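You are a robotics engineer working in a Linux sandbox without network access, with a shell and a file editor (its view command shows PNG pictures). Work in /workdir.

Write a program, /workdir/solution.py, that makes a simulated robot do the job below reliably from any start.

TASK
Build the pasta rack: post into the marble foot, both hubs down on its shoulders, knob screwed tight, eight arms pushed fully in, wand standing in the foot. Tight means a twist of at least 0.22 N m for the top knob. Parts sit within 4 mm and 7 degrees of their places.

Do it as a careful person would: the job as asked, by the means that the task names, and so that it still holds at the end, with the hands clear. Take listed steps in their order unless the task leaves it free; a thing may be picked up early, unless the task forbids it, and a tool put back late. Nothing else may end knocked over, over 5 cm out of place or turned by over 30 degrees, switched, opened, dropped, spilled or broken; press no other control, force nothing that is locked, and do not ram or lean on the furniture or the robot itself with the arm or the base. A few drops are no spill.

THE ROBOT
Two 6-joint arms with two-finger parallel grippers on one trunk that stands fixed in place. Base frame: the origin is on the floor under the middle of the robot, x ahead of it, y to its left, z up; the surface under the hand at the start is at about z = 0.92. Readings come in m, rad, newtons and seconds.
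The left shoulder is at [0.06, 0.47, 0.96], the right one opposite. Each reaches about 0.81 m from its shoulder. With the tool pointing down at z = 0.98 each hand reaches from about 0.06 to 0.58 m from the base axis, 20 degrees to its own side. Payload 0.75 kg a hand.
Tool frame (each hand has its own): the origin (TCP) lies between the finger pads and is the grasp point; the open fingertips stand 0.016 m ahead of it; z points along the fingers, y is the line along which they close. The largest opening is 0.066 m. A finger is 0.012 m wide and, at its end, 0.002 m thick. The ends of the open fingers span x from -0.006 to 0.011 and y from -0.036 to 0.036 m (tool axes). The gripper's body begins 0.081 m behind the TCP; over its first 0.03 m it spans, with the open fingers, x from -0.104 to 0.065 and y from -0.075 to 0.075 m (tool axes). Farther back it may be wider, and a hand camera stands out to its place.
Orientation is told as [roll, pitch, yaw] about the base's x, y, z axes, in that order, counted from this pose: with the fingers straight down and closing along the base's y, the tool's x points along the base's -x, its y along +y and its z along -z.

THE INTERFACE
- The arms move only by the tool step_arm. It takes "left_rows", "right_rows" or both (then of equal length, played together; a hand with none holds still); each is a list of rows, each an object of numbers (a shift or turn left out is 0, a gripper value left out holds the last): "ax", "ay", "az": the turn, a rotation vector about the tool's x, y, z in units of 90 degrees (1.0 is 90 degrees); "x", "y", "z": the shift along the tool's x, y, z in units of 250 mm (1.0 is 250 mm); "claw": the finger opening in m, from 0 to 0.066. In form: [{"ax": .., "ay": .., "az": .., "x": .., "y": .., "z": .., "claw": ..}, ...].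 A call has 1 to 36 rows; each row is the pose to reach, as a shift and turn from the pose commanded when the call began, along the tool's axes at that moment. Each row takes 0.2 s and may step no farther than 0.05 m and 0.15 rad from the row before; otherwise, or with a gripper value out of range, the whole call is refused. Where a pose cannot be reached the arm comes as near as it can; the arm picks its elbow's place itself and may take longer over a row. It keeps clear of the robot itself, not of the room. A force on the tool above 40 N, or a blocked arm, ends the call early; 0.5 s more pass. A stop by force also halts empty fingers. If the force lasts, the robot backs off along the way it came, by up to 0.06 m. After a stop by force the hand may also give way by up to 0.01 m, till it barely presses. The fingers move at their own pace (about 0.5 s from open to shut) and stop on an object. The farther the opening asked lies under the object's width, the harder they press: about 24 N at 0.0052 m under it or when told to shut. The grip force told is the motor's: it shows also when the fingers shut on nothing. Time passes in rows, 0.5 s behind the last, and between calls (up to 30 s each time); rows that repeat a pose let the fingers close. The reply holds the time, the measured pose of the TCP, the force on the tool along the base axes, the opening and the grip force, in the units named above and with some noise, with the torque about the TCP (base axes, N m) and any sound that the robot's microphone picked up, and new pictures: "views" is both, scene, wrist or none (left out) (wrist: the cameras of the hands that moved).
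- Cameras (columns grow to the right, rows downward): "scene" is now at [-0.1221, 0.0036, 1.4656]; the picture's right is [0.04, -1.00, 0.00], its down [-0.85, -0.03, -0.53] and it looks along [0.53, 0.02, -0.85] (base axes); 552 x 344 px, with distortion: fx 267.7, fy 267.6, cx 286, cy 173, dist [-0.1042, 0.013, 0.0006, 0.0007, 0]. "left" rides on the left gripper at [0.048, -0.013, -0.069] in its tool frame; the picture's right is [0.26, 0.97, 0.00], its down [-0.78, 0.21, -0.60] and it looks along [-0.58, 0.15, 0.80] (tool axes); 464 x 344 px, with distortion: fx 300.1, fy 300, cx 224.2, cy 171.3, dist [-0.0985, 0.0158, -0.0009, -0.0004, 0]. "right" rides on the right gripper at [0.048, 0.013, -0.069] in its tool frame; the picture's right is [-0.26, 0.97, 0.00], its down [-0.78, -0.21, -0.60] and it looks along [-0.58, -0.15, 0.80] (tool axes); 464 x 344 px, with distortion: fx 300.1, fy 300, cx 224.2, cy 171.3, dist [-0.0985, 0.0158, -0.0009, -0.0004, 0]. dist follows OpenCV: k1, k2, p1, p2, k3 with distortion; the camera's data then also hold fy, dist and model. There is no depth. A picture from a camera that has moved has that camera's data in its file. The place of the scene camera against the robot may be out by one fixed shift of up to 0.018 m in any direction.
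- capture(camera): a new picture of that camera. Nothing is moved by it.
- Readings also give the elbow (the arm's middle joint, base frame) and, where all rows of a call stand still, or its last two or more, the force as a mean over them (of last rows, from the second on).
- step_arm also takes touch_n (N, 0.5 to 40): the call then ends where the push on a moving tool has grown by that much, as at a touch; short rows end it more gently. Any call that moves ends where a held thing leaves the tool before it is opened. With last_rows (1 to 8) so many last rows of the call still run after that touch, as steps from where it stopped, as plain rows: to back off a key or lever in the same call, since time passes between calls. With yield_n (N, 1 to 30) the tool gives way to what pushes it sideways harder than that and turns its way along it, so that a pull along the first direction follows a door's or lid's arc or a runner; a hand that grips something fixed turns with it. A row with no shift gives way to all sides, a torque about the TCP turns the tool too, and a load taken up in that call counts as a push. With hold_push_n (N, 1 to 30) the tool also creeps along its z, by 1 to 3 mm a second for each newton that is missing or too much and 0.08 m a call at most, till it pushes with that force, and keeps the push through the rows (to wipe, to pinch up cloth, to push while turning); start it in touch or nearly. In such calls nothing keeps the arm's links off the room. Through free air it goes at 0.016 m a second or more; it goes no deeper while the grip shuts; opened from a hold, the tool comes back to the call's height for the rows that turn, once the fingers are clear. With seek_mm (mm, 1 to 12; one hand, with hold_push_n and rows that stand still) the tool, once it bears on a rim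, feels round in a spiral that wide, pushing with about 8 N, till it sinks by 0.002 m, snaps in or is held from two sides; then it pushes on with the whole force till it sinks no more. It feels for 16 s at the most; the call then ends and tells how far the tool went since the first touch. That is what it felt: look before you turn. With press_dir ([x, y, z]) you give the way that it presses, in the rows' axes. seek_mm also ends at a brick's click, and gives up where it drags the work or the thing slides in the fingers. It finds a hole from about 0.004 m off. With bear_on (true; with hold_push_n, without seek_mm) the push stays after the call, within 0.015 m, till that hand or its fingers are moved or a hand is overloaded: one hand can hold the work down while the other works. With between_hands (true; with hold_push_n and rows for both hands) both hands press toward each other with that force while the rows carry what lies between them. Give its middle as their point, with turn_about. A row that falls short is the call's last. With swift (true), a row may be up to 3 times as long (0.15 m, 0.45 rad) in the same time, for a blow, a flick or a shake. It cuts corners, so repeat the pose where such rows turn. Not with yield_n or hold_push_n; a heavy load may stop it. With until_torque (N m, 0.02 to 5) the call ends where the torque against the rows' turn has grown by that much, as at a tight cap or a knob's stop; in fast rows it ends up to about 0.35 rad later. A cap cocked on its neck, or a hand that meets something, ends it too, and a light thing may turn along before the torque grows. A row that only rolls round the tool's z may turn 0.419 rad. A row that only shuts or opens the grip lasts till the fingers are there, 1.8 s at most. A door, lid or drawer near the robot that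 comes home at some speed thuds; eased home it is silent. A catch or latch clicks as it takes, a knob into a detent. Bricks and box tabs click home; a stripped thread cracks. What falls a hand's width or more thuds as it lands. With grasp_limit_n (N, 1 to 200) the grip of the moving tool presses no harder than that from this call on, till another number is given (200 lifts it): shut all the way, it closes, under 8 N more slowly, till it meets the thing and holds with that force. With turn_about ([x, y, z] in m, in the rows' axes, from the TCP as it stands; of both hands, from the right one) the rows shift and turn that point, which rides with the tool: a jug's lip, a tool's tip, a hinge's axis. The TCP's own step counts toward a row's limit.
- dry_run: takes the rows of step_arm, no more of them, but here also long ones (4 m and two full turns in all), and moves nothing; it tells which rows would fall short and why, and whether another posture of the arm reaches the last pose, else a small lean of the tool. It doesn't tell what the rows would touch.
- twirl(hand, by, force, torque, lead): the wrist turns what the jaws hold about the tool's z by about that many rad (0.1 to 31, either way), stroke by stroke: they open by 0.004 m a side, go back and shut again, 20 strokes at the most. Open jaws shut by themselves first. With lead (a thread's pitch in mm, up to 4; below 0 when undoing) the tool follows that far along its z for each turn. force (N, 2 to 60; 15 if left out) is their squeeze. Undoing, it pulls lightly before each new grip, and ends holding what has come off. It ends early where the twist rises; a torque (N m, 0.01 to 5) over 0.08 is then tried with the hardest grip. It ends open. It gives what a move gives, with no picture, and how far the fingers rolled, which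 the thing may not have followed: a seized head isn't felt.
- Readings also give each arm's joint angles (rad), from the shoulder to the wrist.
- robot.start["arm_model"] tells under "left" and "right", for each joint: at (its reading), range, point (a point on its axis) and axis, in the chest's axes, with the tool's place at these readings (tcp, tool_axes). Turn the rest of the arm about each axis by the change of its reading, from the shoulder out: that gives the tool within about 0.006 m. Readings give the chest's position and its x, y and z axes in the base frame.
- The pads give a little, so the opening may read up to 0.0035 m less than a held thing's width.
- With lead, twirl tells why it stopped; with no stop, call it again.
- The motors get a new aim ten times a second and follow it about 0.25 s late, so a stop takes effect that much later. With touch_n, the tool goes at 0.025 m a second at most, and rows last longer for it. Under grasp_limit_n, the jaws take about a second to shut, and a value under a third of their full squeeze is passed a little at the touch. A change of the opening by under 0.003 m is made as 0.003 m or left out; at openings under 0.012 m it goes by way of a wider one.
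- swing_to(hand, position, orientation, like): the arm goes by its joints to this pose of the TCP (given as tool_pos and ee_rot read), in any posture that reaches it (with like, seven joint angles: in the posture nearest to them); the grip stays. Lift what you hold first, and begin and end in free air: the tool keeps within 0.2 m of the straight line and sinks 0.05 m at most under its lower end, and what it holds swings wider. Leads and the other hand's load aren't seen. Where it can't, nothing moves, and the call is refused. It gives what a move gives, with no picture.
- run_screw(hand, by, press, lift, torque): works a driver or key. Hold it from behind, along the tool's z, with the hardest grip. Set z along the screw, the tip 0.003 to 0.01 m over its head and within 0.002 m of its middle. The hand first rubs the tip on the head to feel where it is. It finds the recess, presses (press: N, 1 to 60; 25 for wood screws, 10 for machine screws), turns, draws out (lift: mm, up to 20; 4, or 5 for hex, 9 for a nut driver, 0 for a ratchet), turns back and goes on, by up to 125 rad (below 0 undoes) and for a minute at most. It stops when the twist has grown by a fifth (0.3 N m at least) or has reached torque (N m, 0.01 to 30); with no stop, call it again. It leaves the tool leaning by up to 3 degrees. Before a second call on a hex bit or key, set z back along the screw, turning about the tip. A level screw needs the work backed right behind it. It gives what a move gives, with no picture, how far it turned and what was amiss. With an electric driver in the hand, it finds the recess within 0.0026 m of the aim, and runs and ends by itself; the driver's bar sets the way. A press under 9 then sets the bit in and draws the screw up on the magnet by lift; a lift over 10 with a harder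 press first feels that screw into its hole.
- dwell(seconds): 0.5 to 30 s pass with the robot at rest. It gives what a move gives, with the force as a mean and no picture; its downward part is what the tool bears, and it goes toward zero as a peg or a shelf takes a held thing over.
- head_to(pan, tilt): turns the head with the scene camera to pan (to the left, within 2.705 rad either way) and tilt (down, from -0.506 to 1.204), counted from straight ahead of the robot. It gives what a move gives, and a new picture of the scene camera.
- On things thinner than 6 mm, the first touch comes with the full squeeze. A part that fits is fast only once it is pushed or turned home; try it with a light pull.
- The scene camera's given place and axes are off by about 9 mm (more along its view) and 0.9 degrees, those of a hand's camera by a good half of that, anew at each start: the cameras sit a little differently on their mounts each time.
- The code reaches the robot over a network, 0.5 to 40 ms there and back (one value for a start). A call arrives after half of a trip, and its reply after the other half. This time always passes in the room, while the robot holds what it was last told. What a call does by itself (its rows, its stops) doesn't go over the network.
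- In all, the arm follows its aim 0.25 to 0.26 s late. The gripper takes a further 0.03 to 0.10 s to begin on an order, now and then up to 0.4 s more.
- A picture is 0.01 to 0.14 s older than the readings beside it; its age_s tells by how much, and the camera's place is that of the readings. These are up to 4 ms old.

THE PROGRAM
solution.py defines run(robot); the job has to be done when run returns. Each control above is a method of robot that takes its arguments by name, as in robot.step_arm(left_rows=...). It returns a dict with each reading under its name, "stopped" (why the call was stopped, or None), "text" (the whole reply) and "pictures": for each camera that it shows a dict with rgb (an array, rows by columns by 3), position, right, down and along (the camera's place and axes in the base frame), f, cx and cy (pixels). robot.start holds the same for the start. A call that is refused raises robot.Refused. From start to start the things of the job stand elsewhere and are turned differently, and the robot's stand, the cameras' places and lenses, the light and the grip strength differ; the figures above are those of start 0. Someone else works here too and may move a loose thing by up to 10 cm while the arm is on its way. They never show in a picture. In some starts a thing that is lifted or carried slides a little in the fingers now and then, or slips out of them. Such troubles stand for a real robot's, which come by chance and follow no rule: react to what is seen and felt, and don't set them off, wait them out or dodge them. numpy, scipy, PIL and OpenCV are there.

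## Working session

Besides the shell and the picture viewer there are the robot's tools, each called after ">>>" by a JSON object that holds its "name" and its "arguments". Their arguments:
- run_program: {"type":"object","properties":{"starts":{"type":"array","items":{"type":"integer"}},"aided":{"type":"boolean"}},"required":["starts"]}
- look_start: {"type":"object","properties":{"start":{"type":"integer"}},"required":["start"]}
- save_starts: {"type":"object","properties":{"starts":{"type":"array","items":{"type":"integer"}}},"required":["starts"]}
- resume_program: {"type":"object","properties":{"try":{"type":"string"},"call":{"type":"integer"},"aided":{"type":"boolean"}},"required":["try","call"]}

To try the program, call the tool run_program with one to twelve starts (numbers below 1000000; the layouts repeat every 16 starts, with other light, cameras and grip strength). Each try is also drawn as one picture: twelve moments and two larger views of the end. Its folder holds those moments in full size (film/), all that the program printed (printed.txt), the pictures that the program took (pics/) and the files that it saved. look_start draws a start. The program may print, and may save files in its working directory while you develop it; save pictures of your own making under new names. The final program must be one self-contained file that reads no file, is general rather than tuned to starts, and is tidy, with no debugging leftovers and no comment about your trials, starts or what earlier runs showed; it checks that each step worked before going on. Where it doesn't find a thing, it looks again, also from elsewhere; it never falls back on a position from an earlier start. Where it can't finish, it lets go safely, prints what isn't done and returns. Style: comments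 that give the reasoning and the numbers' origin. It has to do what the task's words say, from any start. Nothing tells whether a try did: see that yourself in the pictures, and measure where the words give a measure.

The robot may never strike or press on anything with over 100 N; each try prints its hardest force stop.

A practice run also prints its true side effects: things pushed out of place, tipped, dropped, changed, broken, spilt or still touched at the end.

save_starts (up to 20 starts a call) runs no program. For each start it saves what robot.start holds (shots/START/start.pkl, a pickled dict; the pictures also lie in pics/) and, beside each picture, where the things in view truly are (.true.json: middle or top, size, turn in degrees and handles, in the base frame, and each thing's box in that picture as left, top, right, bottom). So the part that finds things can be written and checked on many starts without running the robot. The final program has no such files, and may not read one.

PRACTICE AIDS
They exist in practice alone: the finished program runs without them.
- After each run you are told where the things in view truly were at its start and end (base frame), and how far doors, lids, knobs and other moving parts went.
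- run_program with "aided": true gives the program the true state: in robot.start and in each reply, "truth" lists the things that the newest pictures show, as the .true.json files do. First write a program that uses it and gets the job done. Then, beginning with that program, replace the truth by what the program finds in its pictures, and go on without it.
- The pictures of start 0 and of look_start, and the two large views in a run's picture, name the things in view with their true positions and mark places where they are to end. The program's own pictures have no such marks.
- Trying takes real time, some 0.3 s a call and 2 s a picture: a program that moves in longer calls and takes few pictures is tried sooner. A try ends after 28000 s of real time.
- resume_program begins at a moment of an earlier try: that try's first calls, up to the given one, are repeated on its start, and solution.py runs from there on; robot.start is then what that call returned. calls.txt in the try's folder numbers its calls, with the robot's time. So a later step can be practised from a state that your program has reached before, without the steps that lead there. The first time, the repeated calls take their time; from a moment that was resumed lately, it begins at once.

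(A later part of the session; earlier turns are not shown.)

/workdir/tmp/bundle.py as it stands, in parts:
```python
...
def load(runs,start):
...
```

>>> {"name": "run_program", "arguments": {"starts": [17,18,19,20,21,22,23,24], "aided": true}}

```text
start 17: the program ran to its end; ended at 85 s after 30 calls; force stops 0; side effects: none; picture: runs/019_start17/film.png
truly, at the start (base frame, m): marble foot middle [0.426, -0.01, 0.937], turned 66.0 degrees; rack post middle [0.329, 0.286, 0.933], turned 88.0 degrees; pale hub middle [0.415, 0.229, 0.935], turned 22.0 degrees; dark hub middle [0.429, 0.347, 0.935], turned 53.0 degrees; rack arm middle [0.386, -0.184, 0.941], turned -2.0 degrees; rack arm middle [0.384, -0.217, 0.941], turned -2.0 degrees; rack arm middle [0.383, -0.25, 0.941], turned -2.0 degrees; rack arm middle [0.382, -0.283, 0.941], turned -2.0 degrees; rack arm middle [0.381, -0.316, 0.941], turned -2.0 degrees; rack arm middle [0.379, -0.349, 0.941], turned -2.0 degrees; rack arm middle [0.378, -0.382, 0.941], turned -2.0 degrees; rack arm middle [0.377, -0.415, 0.941], turned -2.0 degrees; red wand middle [0.368, -0.447, 0.941], turned -92.0 degrees; top knob middle [0.487, 0.132, 0.939], turned -75.0 degrees; notched rest middle [0.381, -0.317, 0.93], turned -92.0 degrees; water jug middle [0.62, -0.32, 1.0], turned -90.0 degrees
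truly, at the end (base frame, m): marble foot middle [0.426, -0.01, 0.937], turned 66.0 degrees; rack post middle [0.329, 0.286, 0.933], turned 88.0 degrees; pale hub middle [0.415, 0.229, 0.935], turned 22.0 degrees; dark hub middle [0.429, 0.347, 0.935], turned 53.0 degrees; rack arm middle [0.386, -0.184, 0.941], turned -2.0 degrees; rack arm middle [0.384, -0.217, 0.941], turned -2.0 degrees; rack arm middle [0.383, -0.25, 0.941], turned -2.0 degrees; rack arm middle [0.382, -0.283, 0.941], turned -2.0 degrees; rack arm middle [0.381, -0.316, 0.941], turned -2.0 degrees; rack arm middle [0.379, -0.349, 0.941], turned -2.0 degrees; rack arm middle [0.378, -0.382, 0.941], turned -2.0 degrees; rack arm middle [0.377, -0.415, 0.941], turned -2.0 degrees; red wand middle [0.368, -0.447, 0.941], turned -92.0 degrees; top knob middle [0.487, 0.132, 0.939], turned -75.0 degrees; notched rest middle [0.381, -0.317, 0.93], turned -92.0 degrees; tumbler middle [0.58, -0.46, 0.968], turned 176.0 degrees
truly, parts that move: kitchen scale tare button slides from 0 (shut) to 2 (open) mm: -0 at the start, -0 to -0 on the way, -0 at the end

start 18: the program ran to its end; ended at 97 s after 32 calls; force stops 0; side effects: none; picture: runs/019_start18/film.png
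truly, at the start (base frame, m): marble foot middle [0.43, -0.031, 0.937], turned -97.0 degrees; rack post middle [0.34, 0.305, 0.933], turned 91.0 degrees; pale hub middle [0.534, 0.288, 0.935], turned 118.0 degrees; dark hub middle [0.453, 0.123, 0.935], turned -26.0 degrees; rack arm middle [0.44, -0.158, 0.941], turned 5.0 degrees; rack arm middle [0.443, -0.191, 0.941], turned 5.0 degrees; rack arm middle [0.445, -0.224, 0.941], turned 5.0 degrees; rack arm middle [0.448, -0.257, 0.941], turned 5.0 degrees; rack arm middle [0.451, -0.29, 0.941], turned 5.0 degrees; rack arm middle [0.453, -0.323, 0.941], turned 5.0 degrees; rack arm middle [0.456, -0.356, 0.941], turned 5.0 degrees; rack arm middle [0.459, -0.388, 0.941], turned 5.0 degrees; red wand middle [0.454, -0.422, 0.941], turned -85.0 degrees; top knob middle [0.4, 0.45, 0.939], turned -165.0 degrees; notched rest middle [0.451, -0.291, 0.93], turned -85.0 degrees; water jug middle [0.67, -0.32, 1.0], turned -90.0 degrees
truly, at the end (base frame, m): marble foot middle [0.43, -0.031, 0.937], turned -97.0 degrees; rack post middle [0.34, 0.305, 0.933], turned 91.0 degrees; pale hub middle [0.534, 0.288, 0.935], turned 118.0 degrees; dark hub middle [0.453, 0.123, 0.935], turned -26.0 degrees; rack arm middle [0.44, -0.158, 0.941], turned 5.0 degrees; rack arm middle [0.443, -0.191, 0.941], turned 5.0 degrees; rack arm middle [0.445, -0.224, 0.941], turned 5.0 degrees; rack arm middle [0.448, -0.257, 0.941], turned 5.0 degrees; rack arm middle [0.451, -0.29, 0.941], turned 5.0 degrees; rack arm middle [0.453, -0.323, 0.941], turned 5.0 degrees; rack arm middle [0.456, -0.356, 0.941], turned 5.0 degrees; rack arm middle [0.459, -0.388, 0.941], turned 5.0 degrees; red wand middle [0.454, -0.422, 0.941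], turned -85.0 degrees; top knob middle [0.4, 0.45, 0.939], turned -165.0 degrees; notched rest middle [0.451, -0.291, 0.93], turned -85.0 degrees; tumbler middle [0.63, -0.46, 0.968], turned 176.0 degrees
truly, parts that move: kitchen scale tare button slides from 0 (shut) to 2 (open) mm: -0 at the start, -0 to -0 on the way, -0 at the end; peninsula top drawer slides from 0 (shut) to 395 (open) mm: 0 at the start, 0 to 0 on the way, 0 at the end

start 19: the program ran to its end; ended at 86 s after 31 calls; force stops 0; side effects: none; picture: runs/019_start19/film.png
truly, at the start (base frame, m): marble foot middle [0.398, -0.013, 0.937], turned 94.0 degrees; rack post middle [0.297, 0.311, 0.933], turned 93.0 degrees; pale hub middle [0.384, 0.218, 0.935], turned -87.0 degrees; dark hub middle [0.488, 0.145, 0.935], turned -85.0 degrees; rack arm middle [0.327, -0.145, 0.941], turned 14.0 degrees; rack arm middle [0.335, -0.177, 0.941], turned 14.0 degrees; rack arm middle [0.343, -0.209, 0.941], turned 14.0 degrees; rack arm middle [0.351, -0.241, 0.941], turned 14.0 degrees; rack arm middle [0.358, -0.273, 0.941], turned 14.0 degrees; rack arm middle [0.366, -0.305, 0.941], turned 14.0 degrees; rack arm middle [0.374, -0.337, 0.941], turned 14.0 degrees; rack arm middle [0.382, -0.369, 0.941], turned 14.0 degrees; red wand middle [0.383, -0.403, 0.941], turned -76.0 degrees; top knob middle [0.407, 0.318, 0.939], turned -77.0 degrees; notched rest middle [0.359, -0.274, 0.93], turned -76.0 degrees; water jug middle [0.62, -0.32, 1.0], turned -90.0 degrees
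truly, at the end (base frame, m): marble foot middle [0.398, -0.013, 0.937], turned 94.0 degrees; rack post middle [0.297, 0.311, 0.933], turned 93.0 degrees; pale hub middle [0.384, 0.218, 0.935], turned -87.0 degrees; dark hub middle [0.488, 0.145, 0.935], turned -85.0 degrees; rack arm middle [0.327, -0.145, 0.941], turned 14.0 degrees; rack arm middle [0.335, -0.177, 0.941], turned 14.0 degrees; rack arm middle [0.343, -0.209, 0.941], turned 14.0 degrees; rack arm middle [0.351, -0.241, 0.941], turned 14.0 degrees; rack arm middle [0.358, -0.273, 0.941], turned 14.0 degrees; rack arm middle [0.366, -0.305, 0.941], turned 14.0 degrees; rack arm middle [0.374, -0.337, 0.941], turned 14.0 degrees; rack arm middle [0.382, -0.369, 0.941], turned 14.0 degrees; red wand middle [0.383, -0.403, 0.941], turned -76.0 degrees; top knob middle [0.407, 0.318, 0.939], turned -77.0 degrees; notched rest middle [0.359, -0.274, 0.93], turned -76.0 degrees; tumbler middle [0.58, -0.46, 0.968], turned 176.0 degrees
truly, parts that move: peninsula top drawer slides from 0 (shut) to 395 (open) mm: 0 at the start, 0 to 0 on the way, 0 at the end

start 20: the program ran to its end; ended at 122 s after 36 calls; force stops 0; side effects: none; picture: runs/019_start20/film.png
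truly, at the start (base frame, m): marble foot middle [0.379, 0.002, 0.937], turned 97.0 degrees; rack post middle [0.319, 0.319, 0.933], turned 85.0 degrees; pale hub middle [0.486, 0.302, 0.935], turned 163.0 degrees; dark hub middle [0.482, 0.173, 0.935], turned -100.0 degrees; rack arm middle [0.38, -0.155, 0.941], turned 7.0 degrees; rack arm middle [0.384, -0.187, 0.941], turned 7.0 degrees; rack arm middle [0.388, -0.22, 0.941], turned 7.0 degrees; rack arm middle [0.392, -0.253, 0.941], turned 7.0 degrees; rack arm middle [0.396, -0.286, 0.941], turned 7.0 degrees; rack arm middle [0.4, -0.318, 0.941], turned 7.0 degrees; rack arm middle [0.405, -0.351, 0.941], turned 7.0 degrees; rack arm middle [0.409, -0.384, 0.941], turned 7.0 degrees; red wand middle [0.406, -0.418, 0.941], turned -83.0 degrees; top knob middle [0.43, 0.398, 0.939], turned -128.0 degrees; notched rest middle [0.396, -0.287, 0.93], turned -83.0 degrees; water jug middle [0.62, -0.32, 1.0], turned -90.0 degrees
truly, at the end (base frame, m): marble foot middle [0.379, 0.002, 0.937], turned 97.0 degrees; rack post middle [0.319, 0.319, 0.933], turned 85.0 degrees; pale hub middle [0.486, 0.302, 0.935], turned 163.0 degrees; dark hub middle [0.482, 0.173, 0.935], turned -100.0 degrees; rack arm middle [0.38, -0.155, 0.941], turned 7.0 degrees; rack arm middle [0.384, -0.187, 0.941], turned 7.0 degrees; rack arm middle [0.388, -0.22, 0.941], turned 7.0 degrees; rack arm middle [0.392, -0.253, 0.941], turned 7.0 degrees; rack arm middle [0.396, -0.286, 0.941], turned 7.0 degrees; rack arm middle [0.4, -0.318, 0.941], turned 7.0 degrees; rack arm middle [0.405, -0.351, 0.941], turned 7.0 degrees; rack arm middle [0.409, -0.384, 0.941], turned 7.0 degrees; red wand middle [0.406, -0.418, 0.941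], turned -83.0 degrees; top knob middle [0.43, 0.398, 0.939], turned -128.0 degrees; notched rest middle [0.396, -0.287, 0.93], turned -83.0 degrees; tumbler middle [0.58, -0.46, 0.968], turned 176.0 degrees
truly, parts that move: kitchen scale tare button slides from 0 (shut) to 2 (open) mm: -0 at the start, -0 to -0 on the way, -0 at the end

start 21: the program ran to its end; ended at 84 s after 32 calls; force stops 0; side effects: none; picture: runs/019_start21/film.png
truly, at the start (base frame, m): marble foot middle [0.403, 0.007, 0.937], turned -155.0 degrees; rack post middle [0.289, 0.315, 0.933], turned 88.0 degrees; pale hub middle [0.473, 0.335, 0.935], turned 13.0 degrees; dark hub middle [0.383, 0.193, 0.935], turned 69.0 degrees; rack arm middle [0.419, -0.201, 0.941], turned -5.0 degrees; rack arm middle [0.416, -0.234, 0.941], turned -5.0 degrees; rack arm middle [0.413, -0.267, 0.941], turned -5.0 degrees; rack arm middle [0.41, -0.3, 0.941], turned -5.0 degrees; rack arm middle [0.407, -0.333, 0.941], turned -5.0 degrees; rack arm middle [0.404, -0.366, 0.941], turned -5.0 degrees; rack arm middle [0.402, -0.398, 0.941], turned -5.0 degrees; rack arm middle [0.399, -0.431, 0.941], turned -5.0 degrees; red wand middle [0.388, -0.463, 0.941], turned -95.0 degrees; top knob middle [0.476, 0.436, 0.939], turned -114.0 degrees; notched rest middle [0.407, -0.334, 0.93], turned -95.0 degrees; water jug middle [0.62, -0.32, 1.0], turned -90.0 degrees
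truly, at the end (base frame, m): marble foot middle [0.403, 0.007, 0.937], turned -155.0 degrees; rack post middle [0.289, 0.315, 0.933], turned 88.0 degrees; pale hub middle [0.473, 0.335, 0.935], turned 13.0 degrees; dark hub middle [0.383, 0.193, 0.935], turned 69.0 degrees; rack arm middle [0.419, -0.201, 0.941], turned -5.0 degrees; rack arm middle [0.416, -0.234, 0.941], turned -5.0 degrees; rack arm middle [0.413, -0.267, 0.941], turned -5.0 degrees; rack arm middle [0.41, -0.3, 0.941], turned -5.0 degrees; rack arm middle [0.407, -0.333, 0.941], turned -5.0 degrees; rack arm middle [0.404, -0.366, 0.941], turned -5.0 degrees; rack arm middle [0.402, -0.398, 0.941], turned -5.0 degrees; rack arm middle [0.399, -0.431, 0.941], turned -5.0 degrees; red wand middle [0.388, -0.463, 0.941], turned -95.0 degrees; top knob middle [0.476, 0.436, 0.939], turned -114.0 degrees; notched rest middle [0.407, -0.334, 0.93], turned -95.0 degrees; tumbler middle [0.58, -0.46, 0.968], turned 176.0 degrees
truly, parts that move: kitchen scale tare button slides from 0 (shut) to 2 (open) mm: -0 at the start, -0 to -0 on the way, -0 at the end; nutcracker lever turns from -4 (shut) to 100 (open) degrees: 100 at the start, 100 to 100 on the way, 100 at the end

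start 22: the program ran to its end; ended at 111 s after 32 calls; force stops 0; side effects: none; picture: runs/019_start22/film.png
truly, at the start (base frame, m): marble foot middle [0.42, 0.0, 0.937], turned 86.0 degrees; rack post middle [0.3, 0.23, 0.933], turned 91.0 degrees; pale hub middle [0.432, 0.473, 0.935], turned 110.0 degrees; dark hub middle [0.394, 0.289, 0.935], turned -40.0 degrees; rack arm middle [0.392, -0.179, 0.941], turned 1.0 degrees; rack arm middle [0.393, -0.212, 0.941], turned 1.0 degrees; rack arm middle [0.394, -0.245, 0.941], turned 1.0 degrees; rack arm middle [0.394, -0.278, 0.941], turned 1.0 degrees; rack arm middle [0.395, -0.311, 0.941], turned 1.0 degrees; rack arm middle [0.396, -0.344, 0.941], turned 1.0 degrees; rack arm middle [0.397, -0.377, 0.941], turned 1.0 degrees; rack arm middle [0.397, -0.41, 0.941], turned 1.0 degrees; red wand middle [0.39, -0.443, 0.941], turned -89.0 degrees; top knob middle [0.459, 0.386, 0.939], turned 163.0 degrees; notched rest middle [0.395, -0.312, 0.93], turned -89.0 degrees; water jug middle [0.62, -0.32, 1.0], turned -90.0 degrees
truly, at the end (base frame, m): marble foot middle [0.42, 0.0, 0.937], turned 86.0 degrees; rack post middle [0.3, 0.23, 0.933], turned 91.0 degrees; pale hub middle [0.432, 0.473, 0.935], turned 110.0 degrees; dark hub middle [0.394, 0.289, 0.935], turned -40.0 degrees; rack arm middle [0.392, -0.179, 0.941], turned 1.0 degrees; rack arm middle [0.393, -0.212, 0.941], turned 1.0 degrees; rack arm middle [0.394, -0.245, 0.941], turned 1.0 degrees; rack arm middle [0.394, -0.278, 0.941], turned 1.0 degrees; rack arm middle [0.395, -0.311, 0.941], turned 1.0 degrees; rack arm middle [0.396, -0.344, 0.941], turned 1.0 degrees; rack arm middle [0.397, -0.377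, 0.941], turned 1.0 degrees; rack arm middle [0.397, -0.41, 0.941], turned 1.0 degrees; red wand middle [0.39, -0.443, 0.941], turned -89.0 degrees; top knob middle [0.459, 0.386, 0.939], turned 163.0 degrees; notched rest middle [0.395, -0.312, 0.93], turned -89.0 degrees; tumbler middle [0.58, -0.46, 0.968], turned 176.0 degrees
truly, parts that move: kitchen scale tare button slides from 0 (shut) to 2 (open) mm: -0 at the start, -0 to -0 on the way, -0 at the end

start 23: the program ran to its end; ended at 101 s after 33 calls; force stops 0; side effects: none; picture: runs/019_start23/film.png
truly, at the start (base frame, m): marble foot middle [0.366, -0.008, 0.937], turned 102.0 degrees; rack post middle [0.297, 0.309, 0.933], turned 88.0 degrees; pale hub middle [0.387, 0.202, 0.935], turned -54.0 degrees; dark hub middle [0.491, 0.185, 0.935], turned -177.0 degrees; rack arm middle [0.386, -0.183, 0.941], turned -10.0 degrees; rack arm middle [0.381, -0.216, 0.941], turned -10.0 degrees; rack arm middle [0.375, -0.249, 0.941], turned -10.0 degrees; rack arm middle [0.37, -0.281, 0.941], turned -10.0 degrees; rack arm middle [0.364, -0.314, 0.941], turned -10.0 degrees; rack arm middle [0.359, -0.346, 0.941], turned -10.0 degrees; rack arm middle [0.353, -0.379, 0.941], turned -10.0 degrees; rack arm middle [0.348, -0.411, 0.941], turned -10.0 degrees; red wand middle [0.335, -0.442, 0.941], turned -100.0 degrees; top knob middle [0.494, 0.308, 0.939], turned -174.0 degrees; notched rest middle [0.364, -0.315, 0.93], turned -100.0 degrees; water jug middle [0.62, -0.32, 1.0], turned -90.0 degrees
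truly, at the end (base frame, m): marble foot middle [0.366, -0.008, 0.937], turned 102.0 degrees; rack post middle [0.297, 0.309, 0.933], turned 88.0 degrees; pale hub middle [0.387, 0.202, 0.935], turned -54.0 degrees; dark hub middle [0.491, 0.185, 0.935], turned -177.0 degrees; rack arm middle [0.386, -0.183, 0.941], turned -10.0 degrees; rack arm middle [0.381, -0.216, 0.941], turned -10.0 degrees; rack arm middle [0.375, -0.249, 0.941], turned -10.0 degrees; rack arm middle [0.37, -0.281, 0.941], turned -10.0 degrees; rack arm middle [0.364, -0.314, 0.941], turned -10.0 degrees; rack arm middle [0.359, -0.346, 0.941], turned -10.0 degrees; rack arm middle [0.353, -0.379, 0.941], turned -10.0 degrees; rack arm middle [0.348, -0.411, 0.941], turned -10.0 degrees; red wand middle [0.335, -0.442, 0.941], turned -100.0 degrees; top knob middle [0.494, 0.308, 0.939], turned -174.0 degrees; notched rest middle [0.364, -0.315, 0.93], turned -100.0 degrees; tumbler middle [0.58, -0.46, 0.968], turned 176.0 degrees
truly, parts that move: kitchen scale tare button slides from 0 (shut) to 2 (open) mm: -0 at the start, -0 to -0 on the way, -0 at the end

start 24: the program ran to its end; ended at 104 s after 33 calls; force stops 0; side effects: none; picture: runs/019_start24/film.png
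truly, at the start (base frame, m): marble foot middle [0.403, 0.011, 0.937], turned -69.0 degrees; rack post middle [0.302, 0.287, 0.933], turned 91.0 degrees; pale hub middle [0.432, 0.311, 0.935], turned -174.0 degrees; dark hub middle [0.385, 0.193, 0.935], turned -180.0 degrees; rack arm middle [0.444, -0.143, 0.941], turned -2.0 degrees; rack arm middle [0.443, -0.176, 0.941], turned -2.0 degrees; rack arm middle [0.441, -0.209, 0.941], turned -2.0 degrees; rack arm middle [0.44, -0.242, 0.941], turned -2.0 degrees; rack arm middle [0.439, -0.275, 0.941], turned -2.0 degrees; rack arm middle [0.437, -0.308, 0.941], turned -2.0 degrees; rack arm middle [0.436, -0.341, 0.941], turned -2.0 degrees; rack arm middle [0.435, -0.374, 0.941], turned -2.0 degrees; red wand middle [0.426, -0.406, 0.941], turned -92.0 degrees; top knob middle [0.434, 0.397, 0.939], turned -131.0 degrees; notched rest middle [0.439, -0.276, 0.93], turned -92.0 degrees; orange half middle [0.6, -0.11, 0.951], turned -168.0 degrees
truly, at the end (base frame, m): marble foot middle [0.403, 0.011, 0.937], turned -69.0 degrees; rack post middle [0.302, 0.287, 0.933], turned 91.0 degrees; pale hub middle [0.432, 0.311, 0.935], turned -174.0 degrees; dark hub middle [0.385, 0.193, 0.935], turned -180.0 degrees; rack arm middle [0.444, -0.143, 0.941], turned -2.0 degrees; rack arm middle [0.443, -0.176, 0.941], turned -2.0 degrees; rack arm middle [0.441, -0.209, 0.941], turned -2.0 degrees; rack arm middle [0.44, -0.242, 0.941], turned -2.0 degrees; rack arm middle [0.439, -0.275, 0.941], turned -2.0 degrees; rack arm middle [0.437, -0.308, 0.941], turned -2.0 degrees; rack arm middle [0.436, -0.341, 0.941], turned -2.0 degrees; rack arm middle [0.435, -0.374, 0.941], turned -2.0 degrees; red wand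 middle [0.426, -0.406, 0.941], turned -92.0 degrees; top knob middle [0.434, 0.397, 0.939], turned -131.0 degrees; notched rest middle [0.439, -0.276, 0.93], turned -92.0 degrees; tumbler middle [0.58, -0.46, 0.968], turned 176.0 degrees
truly, parts that move: kitchen scale tare button slides from 0 (shut) to 2 (open) mm: -0 at the start, -0 to -0 on the way, -0 at the end
```

```bash
ls /workdir/runs
```

```text
002_start1
003_start0
004_start0
005_start0
006_start0
007_start0
008_start0
009_start0
010_start0
011_start0
012_start0
013_start0
014_start0
015_start0
016_start0
017_start0
018_start0
019_start17
019_start18
019_start19
019_start20
019_start21
019_start22
019_start23
019_start24
```

```bash
cd /workdir
python3 - <<'E'
import pickle,glob,cv2,numpy as np
ims=[]
for f in sorted(glob.glob('/workdir/runs/019_*/survey.pkl')):
    st,out=pickle.load(open(f,'rb')); ims.append(out[0][1]['pictures']['scene']['rgb'][...,::-1])
ims.append(ims[0]*0)
cv2.imwrite('/workdir/tmp/s1.png',np.vstack([np.hstack(ims[i:i+3]) for i in (0,3,6)]))
E
```

```text
(no output)
```

View /workdir/tmp/s1.png

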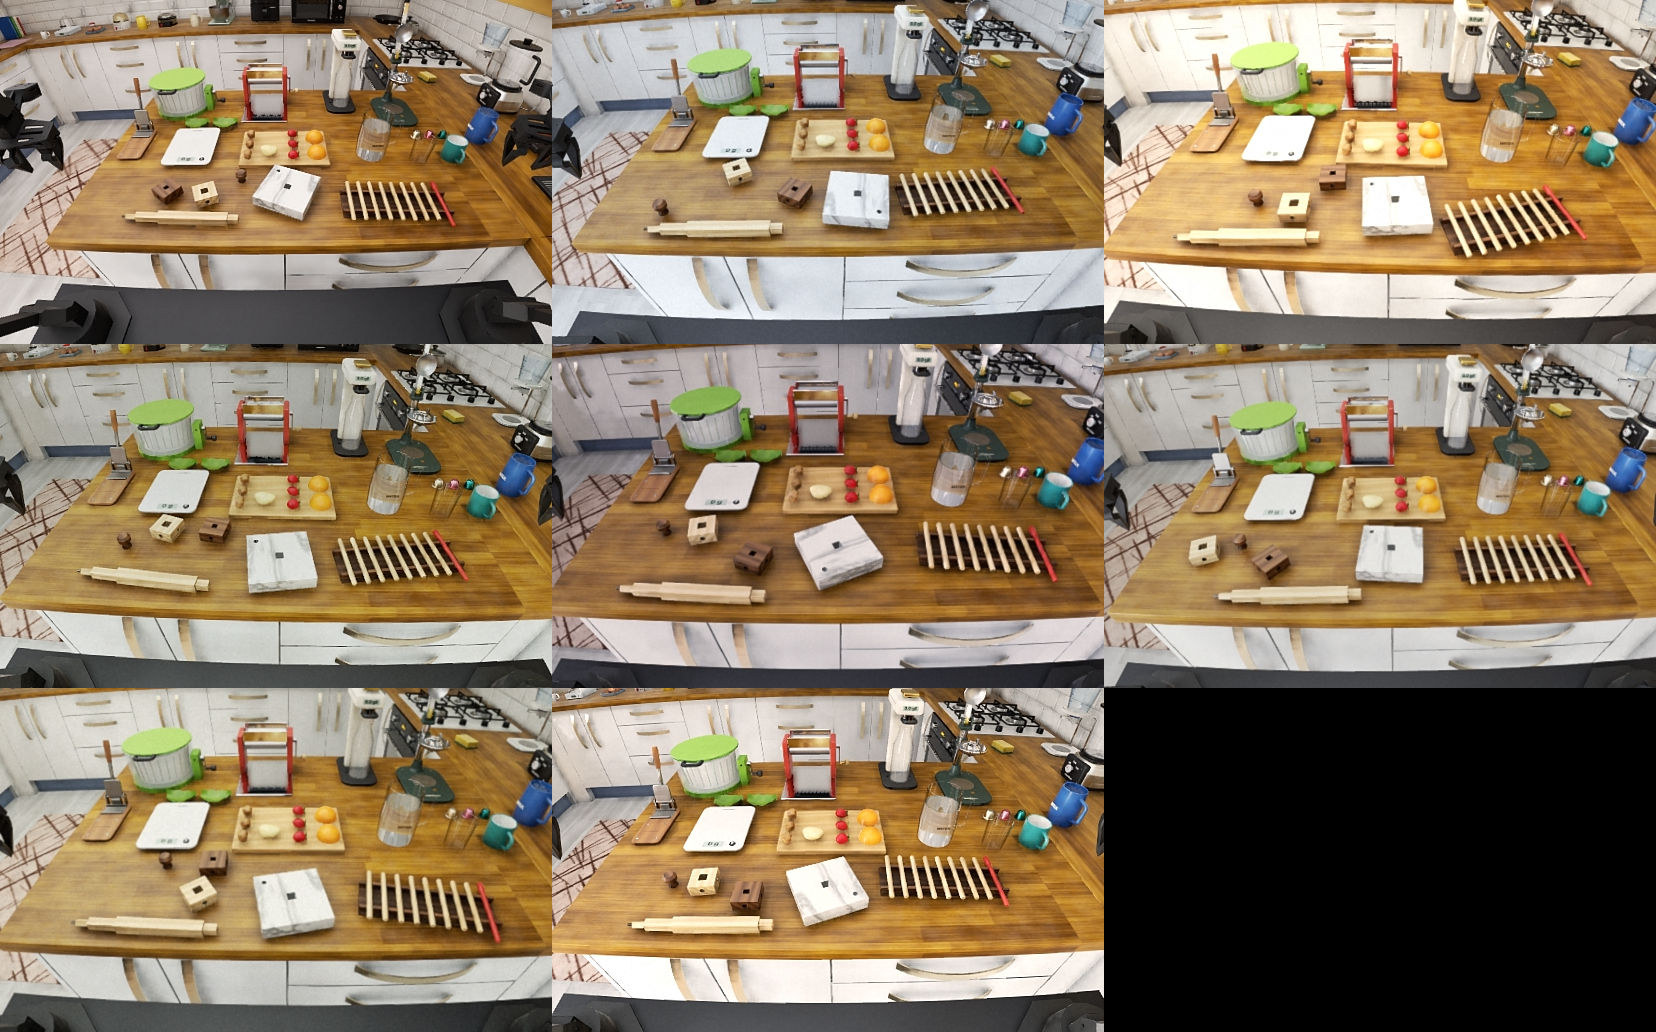

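```bash
cd /workdir && ls && wc -l src/*.py tmp/dev.py && cat build.py
```

```text
build.py
pics
runs
shots
solution.py
src
start0
tmp
  103 src/a_math.py
  162 src/b_shapes.py
  181 src/c_belief.py
  133 src/d_space.py
  120 src/e_motion.py
  295 src/f_vision.py
   67 src/g_parts.py
  326 src/h_hands.py
   50 src/i_fitting.py
   27 src/j_screwing.py
  101 tmp/dev.py
 1565 total
"""python3 build.py [dev_main]  -> solution.py (dev: imports the library, runs tmp/<dev_main>.py)"""
import sys,glob
src='\n\n'.join(open(f).read().rstrip('\n')+'\n' for f in sorted(glob.glob('/workdir/src/*.py')))
open('/workdir/tmp/lib.py','w').write(src)
if len(sys.argv)>1:
    if sys.argv[1]=='final': open('/workdir/solution.py','w').write(src)
    else: open('/workdir/solution.py','w').write(src+'\n\n'+open('/workdir/tmp/dev.py').read()+'\n\n'+open(f'/workdir/tmp/{sys.argv[1]}.py').read())
```

```bash
cd /workdir && cat src/a_math.py src/b_shapes.py
```

```text
from collections import namedtuple

import cv2
import numpy as np
from scipy.linalg import block_diag
from scipy.spatial.transform import Rotation

MM = 0.001
DEG = np.pi / 180
UP = np.array([0.0, 0.0, 1.0])
TABLE = 0.92


# ---------------------------------------------------------------------------------------------
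# Poses: 4 x 4 matrices. A "twist" is [shift, rotation vector] in the pose's own axes.
# ---------------------------------------------------------------------------------------------

def turn(axis, angle):
    """The pose (or a stack of them) that is turned about the x, y or z axis."""
    angle = np.asarray(angle, float)
    i, j = {'x': (1, 2), 'y': (2, 0), 'z': (0, 1)}[axis]
    T = np.tile(np.eye(4), angle.shape + (1, 1))
    T[..., i, i] = T[..., j, j] = np.cos(angle)
    T[..., j, i] = np.sin(angle)
    T[..., i, j] = -T[..., j, i]
    return T


def pose(position=(0, 0, 0), rotation=None):
    position = np.asarray(position, float)
    T = np.tile(np.eye(4), position.shape[:-1] + (1, 1))
    T[..., :3, 3] = position
    if rotation is not None:
        T[..., :3, :3] = rotation
    return T


def rot_exp(vector):
    return Rotation.from_rotvec(vector).as_matrix()


def rot_log(matrix):
    return Rotation.from_matrix(matrix).as_rotvec()


def inverse(T):
    back = np.swapaxes(T[..., :3, :3], -1, -2)
    return pose(-(back @ T[..., :3, 3:])[..., 0], back)


def carry(T, points):
    return np.asarray(points, float) @ T[:3, :3].T + T[:3, 3]


def shifted(T, shift):
    """T moved by a shift that is given in the outer frame."""
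    return pose(T[..., :3, 3] + shift, T[..., :3, :3])


def twisted(T, twist):
    return T @ pose(twist[..., :3], rot_exp(twist[..., 3:]))


def twist_between(A, B):
    D = inverse(A) @ B
    return np.concatenate([D[..., :3, 3], rot_log(D[..., :3, :3])], -1)


def adjoint(T):
    """Takes a small twist in T's axes to the outer frame, told about that frame's origin."""
    R, A = T[:3, :3], np.zeros((6, 6))
    A[:3, :3] = A[3:, 3:] = R
    A[:3, 3:] = np.cross(T[:3, 3], R.T).T
    return A


def axes_along(z, x):
    """The rotation whose z axis is z and whose x axis comes nearest to x."""
    z = unit(z)
    y = unit(np.cross(z, x))
    return np.stack([np.cross(y, z), y, np.broadcast_to(z, y.shape)], -1)


def spread(shift, angle):
    """Six standard deviations of a twist, from mm and degrees."""
    return np.r_[np.broadcast_to(shift, 3) * MM, np.broadcast_to(angle, 3) * DEG]


def norm(v):
    return np.linalg.norm(v, axis=-1)


def unit(v):
    v = np.asarray(v, float)
    return v / np.maximum(norm(v), 1e-12)[..., None]


def wrap(angle, period=2 * np.pi):
    return (angle + period / 2) % period - period / 2


def heading(v):
    return np.arctan2(v[..., 1], v[..., 0])
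# ---------------------------------------------------------------------------------------------
# Shapes. All sizes are in mm here and were measured in close pictures of the parts.
# ---------------------------------------------------------------------------------------------

class Shape:
    """Edges for the cameras to look for, and boxes for what it hides or may bump into."""

    def __init__(self, girth=1000):
        self.girth = girth * MM          # its smallest width, by which a camera tells its distance
        self.points, self.tangents = np.zeros((0, 3)), np.zeros((0, 3))
        self.boxes, self.halves, self.rounds = np.zeros((0, 4, 4)), np.zeros((0, 3)), np.zeros(0, bool)
        self.profile = self.sides = None

    def edge(self, points, tangents):
        self.points = np.vstack([self.points, points * MM])
        self.tangents = np.vstack([self.tangents, np.broadcast_to(unit(tangents), points.shape)])

    def line(self, a, b, count):
        a, b = np.array(a, float), np.array(b, float)
        self.edge(a + (0.05 + 0.9 * (np.arange(count)[:, None] + 0.5) / count) * (b - a), b - a)

    def square(self, width, z, count, yaw=0.0):
        corners = carry(turn('z', yaw), [(x * width / 2, y * width / 2, z) for x, y in CORNERS])
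        for i in range(4):
            self.line(corners[i - 1], corners[i], count)

    def ring(self, T, radius, count):
        around = turn('z', np.arange(count) * 2 * np.pi / count)
        self.edge(carry(T, radius * around[:, :3, 0]), around[:, :3, 1] @ T[:3, :3].T)

    def box(self, low, high, yaw=0.0, round_=False):
        low, high = np.array(low) * MM, np.array(high) * MM
        self.boxes = np.concatenate([self.boxes, [turn('z', yaw) @ pose((low + high) / 2)]])
        self.halves, self.rounds = np.vstack([self.halves, (high - low) / 2]), np.r_[self.rounds, round_]
        return self

    def drum(self, radius, z0, z1):
        return self.box((-radius, -radius, z0), (radius, radius, z1), round_=True)

    def block(self, width, z0, z1, across, along, rims, yaw=0.0):
        for z in rims:
            self.square(width, z, across, yaw)
        for x, y in CORNERS:
            ends = [(x * width / 2, y * width / 2, z) for z in (z0, z1)]
            self.line(*carry(turn('z', yaw), ends), along)
        self.box((-width / 2, -width / 2, z0), (width / 2, width / 2, z1), yaw)

    def lathe(self, profile, spacing, around):
        """A turned shape from (radius, z) corners, of which only the outline is looked for."""
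        self.profile, sides = np.array(profile) * MM, []
        for (r0, z0), (r1, z1) in zip(profile, profile[1:]):
            count = int((z1 - z0) / spacing + 0.4)
            for t in (np.arange(count) + 0.5) / max(count, 1):
                sides.append(((r0 + t * (r1 - r0)) * MM, (z0 + t * (z1 - z0)) * MM, (r1 - r0) / (z1 - z0)))
        self.sides = np.array(sides)
        for radius, z in profile:
            self.ring(pose(z * UP), radius, around)
        return self

    def outline(self, eye):
        """Points on the edges and their directions, for an eye at this place."""
        if self.profile is None:
            return self.points, self.tangents
        points, tangents = [self.points], [self.tangents]
        r, z, slope = self.sides.T
        graze = (r + slope * (eye[2] - z)) / max(norm(eye[:2]), 1e-6)
        for way in (1, -1):
            a = heading(eye) + way * np.arccos(np.clip(graze, -1, 1))
            points.append(np.c_[r * np.cos(a), r * np.sin(a), z][abs(graze) < 0.97])
            tangents.append(unit(np.c_[slope * np.cos(a), slope * np.sin(a), np.ones_like(a)])[abs(graze) < 0.97])
        points, tangents = np.vstack(points), np.vstack(tangents)
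        # A point is on the outline if the line of sight through it misses the body.
        along = self.profile[:, 0].max() * np.sinh(np.linspace(-3, 3, 25)) / 4
        sight = points[:, None] + along[:, None] * unit(points - eye)[:, None]
        radii, heights = self.profile.T
        depth = np.minimum(np.interp(sight[..., 2], heights, radii) - norm(sight[..., :2]),
                           np.minimum(sight[..., 2] - heights[0], heights[-1] - sight[..., 2]))
        keep = depth.max(1) < 0.1 * MM
        return points[keep], tangents[keep]


CORNERS = ((1, 1), (-1, 1), (-1, -1), (1, -1))
FOOT_TOP, TENON, SHOULDERS, POST_TOP, STUD_TIP = 35, 28, (220, 285), 314, 328
WAND_HOLE = (52, -52)
HUB, HUB_TOP, ROD, WAND, KNOB_TOP = 64, 30, 140, 165, 38


def foot_shape():
    shape = Shape(150)
    shape.block(150, 0, FOOT_TOP, 14, 3, (0, FOOT_TOP))
    shape.square(19, FOOT_TOP, 4)
    shape.ring(pose(WAND_HOLE + (FOOT_TOP,)), 5.4, 10)
    return shape


def post_shape():
    """From the tenon's end up. The last square step is turned by 45 degrees."""
    shape = Shape(26)
    shape.block(17.7, 0, TENON, 3, 4, (0,))
    shape.block(26, TENON, SHOULDERS[0], 3, 16, (TENON, SHOULDERS[0]))
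    shape.block(19.6, *SHOULDERS, 3, 8, SHOULDERS[1:])
    shape.block(12.8, SHOULDERS[1], POST_TOP, 2, 4, (POST_TOP,), 45 * DEG)
    return shape.drum(3, POST_TOP, STUD_TIP)


def hub_shape(hole):
    """About its middle, for it is the same either way up."""
    shape = Shape(45)
    shape.block(HUB, -HUB_TOP / 2, HUB_TOP / 2, 8, 4, (-HUB_TOP / 2, HUB_TOP / 2))
    for way in (1, -1):
        shape.square(hole, way * HUB_TOP / 2, 4)
    for k in range(4):
        shape.ring(turn('z', k * np.pi / 2) @ pose((HUB / 2, 0, 0)) @ turn('y', np.pi / 2), 5.7, 10)
    return shape


def rod_shape():
    shape = Shape(11).drum(5.5, -ROD / 2, ROD / 2)
    return shape.lathe([(4.05, -ROD / 2), (5.5, 2 - ROD / 2), (5.5, ROD / 2 - 2), (4.05, ROD / 2)], 9, 12)


def wand_shape():
    """About its middle, the head at +z."""
    shape = Shape(10).drum(5, -WAND / 2, 55).drum(7, 55, WAND / 2)
    return shape.lathe([(3.3, -WAND / 2), (5.05, -80.5), (5.05, 52.3), (7.1, 56.8), (7.1, 78.6), (4.4, WAND / 2)], 9, 12)


def knob_shape():
    shape = Shape(30).drum(12, 0, 6).drum(9, 6, 18).drum(17, 18, KNOB_TOP)
    return shape.lathe([(11.9, 0), (11.9, 2.7), (9, 8.3), (9.1, 15), (15.8, 21.1), (17, 31.9), (12, 38.4)], 3, 24)


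def rest_shape():
    """The rods lie along its x axis, across two rails."""
    shape = Shape().box((-50, -155, 0), (50, 155, 4))
    for way in (1, -1):
        shape.box((way * 35 - 4, -155, 4), (way * 35 + 4, 155, 21))
    return shape


def finger_shape(way):
    """In tool axes, with y counted from its pad. The lines are its outline in its own camera."""
    shape = Shape()
    flip = np.array([1, way, 1])
    shape.line(flip * (8.74, 2.10, 15), flip * (15.91, 17.03, -20), 14)
    shape.line(flip * (9, -0.09, 15.34), flip * (0.5, -0.09, 15.34), 5)
    shape.line(flip * (-1.09, -0.18, 15), flip * (-19.11, 4.85, -35), 14)
    for x0, x1, thick, z0, z1 in ((-6, 11, 5, 8, 16), (-8, 13, 10, -4, 8), (-14, 17, 17, -20, -4),
                                  (-21, 25, 28, -45, -20), (-21, 32, 36, -81, -45)):
        shape.box((x0, min(0, way * thick), z0), (x1, max(0, way * thick), z1))
    shape.hulls = [flip * np.array(hull) * MM for hull in (
        [(10.5, -1, 16), (10.5, 2, 16), (-1, -1, 16), (-1, 2, 16),
         (25, -1, -45), (25, 21, -45), (-21, -1, -55), (-10, 21, -55)],
        [(x, y, z) for x, z in ((25, -43), (32, -52), (25, -70), (0, -70)) for y in (-1, 34)])]
    return shape


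# The arm's links, each in its own frame. The gripper's body is as the task tells it.
UPPER_ARM = Shape().box((-40, -50, 0), (75, 50, 345))
FOREARM = Shape().box((-40, -50, -35), (40, 50, 325))
GRIPPER = Shape().box((-40, -75, -115), (40, 75, -81)).box((-104, -35, -140), (0, 35, -81))
GRIPPER.box((0, -35, -125), (65, 35, -69)).box((-45, -50, -225), (45, 50, -115))
```

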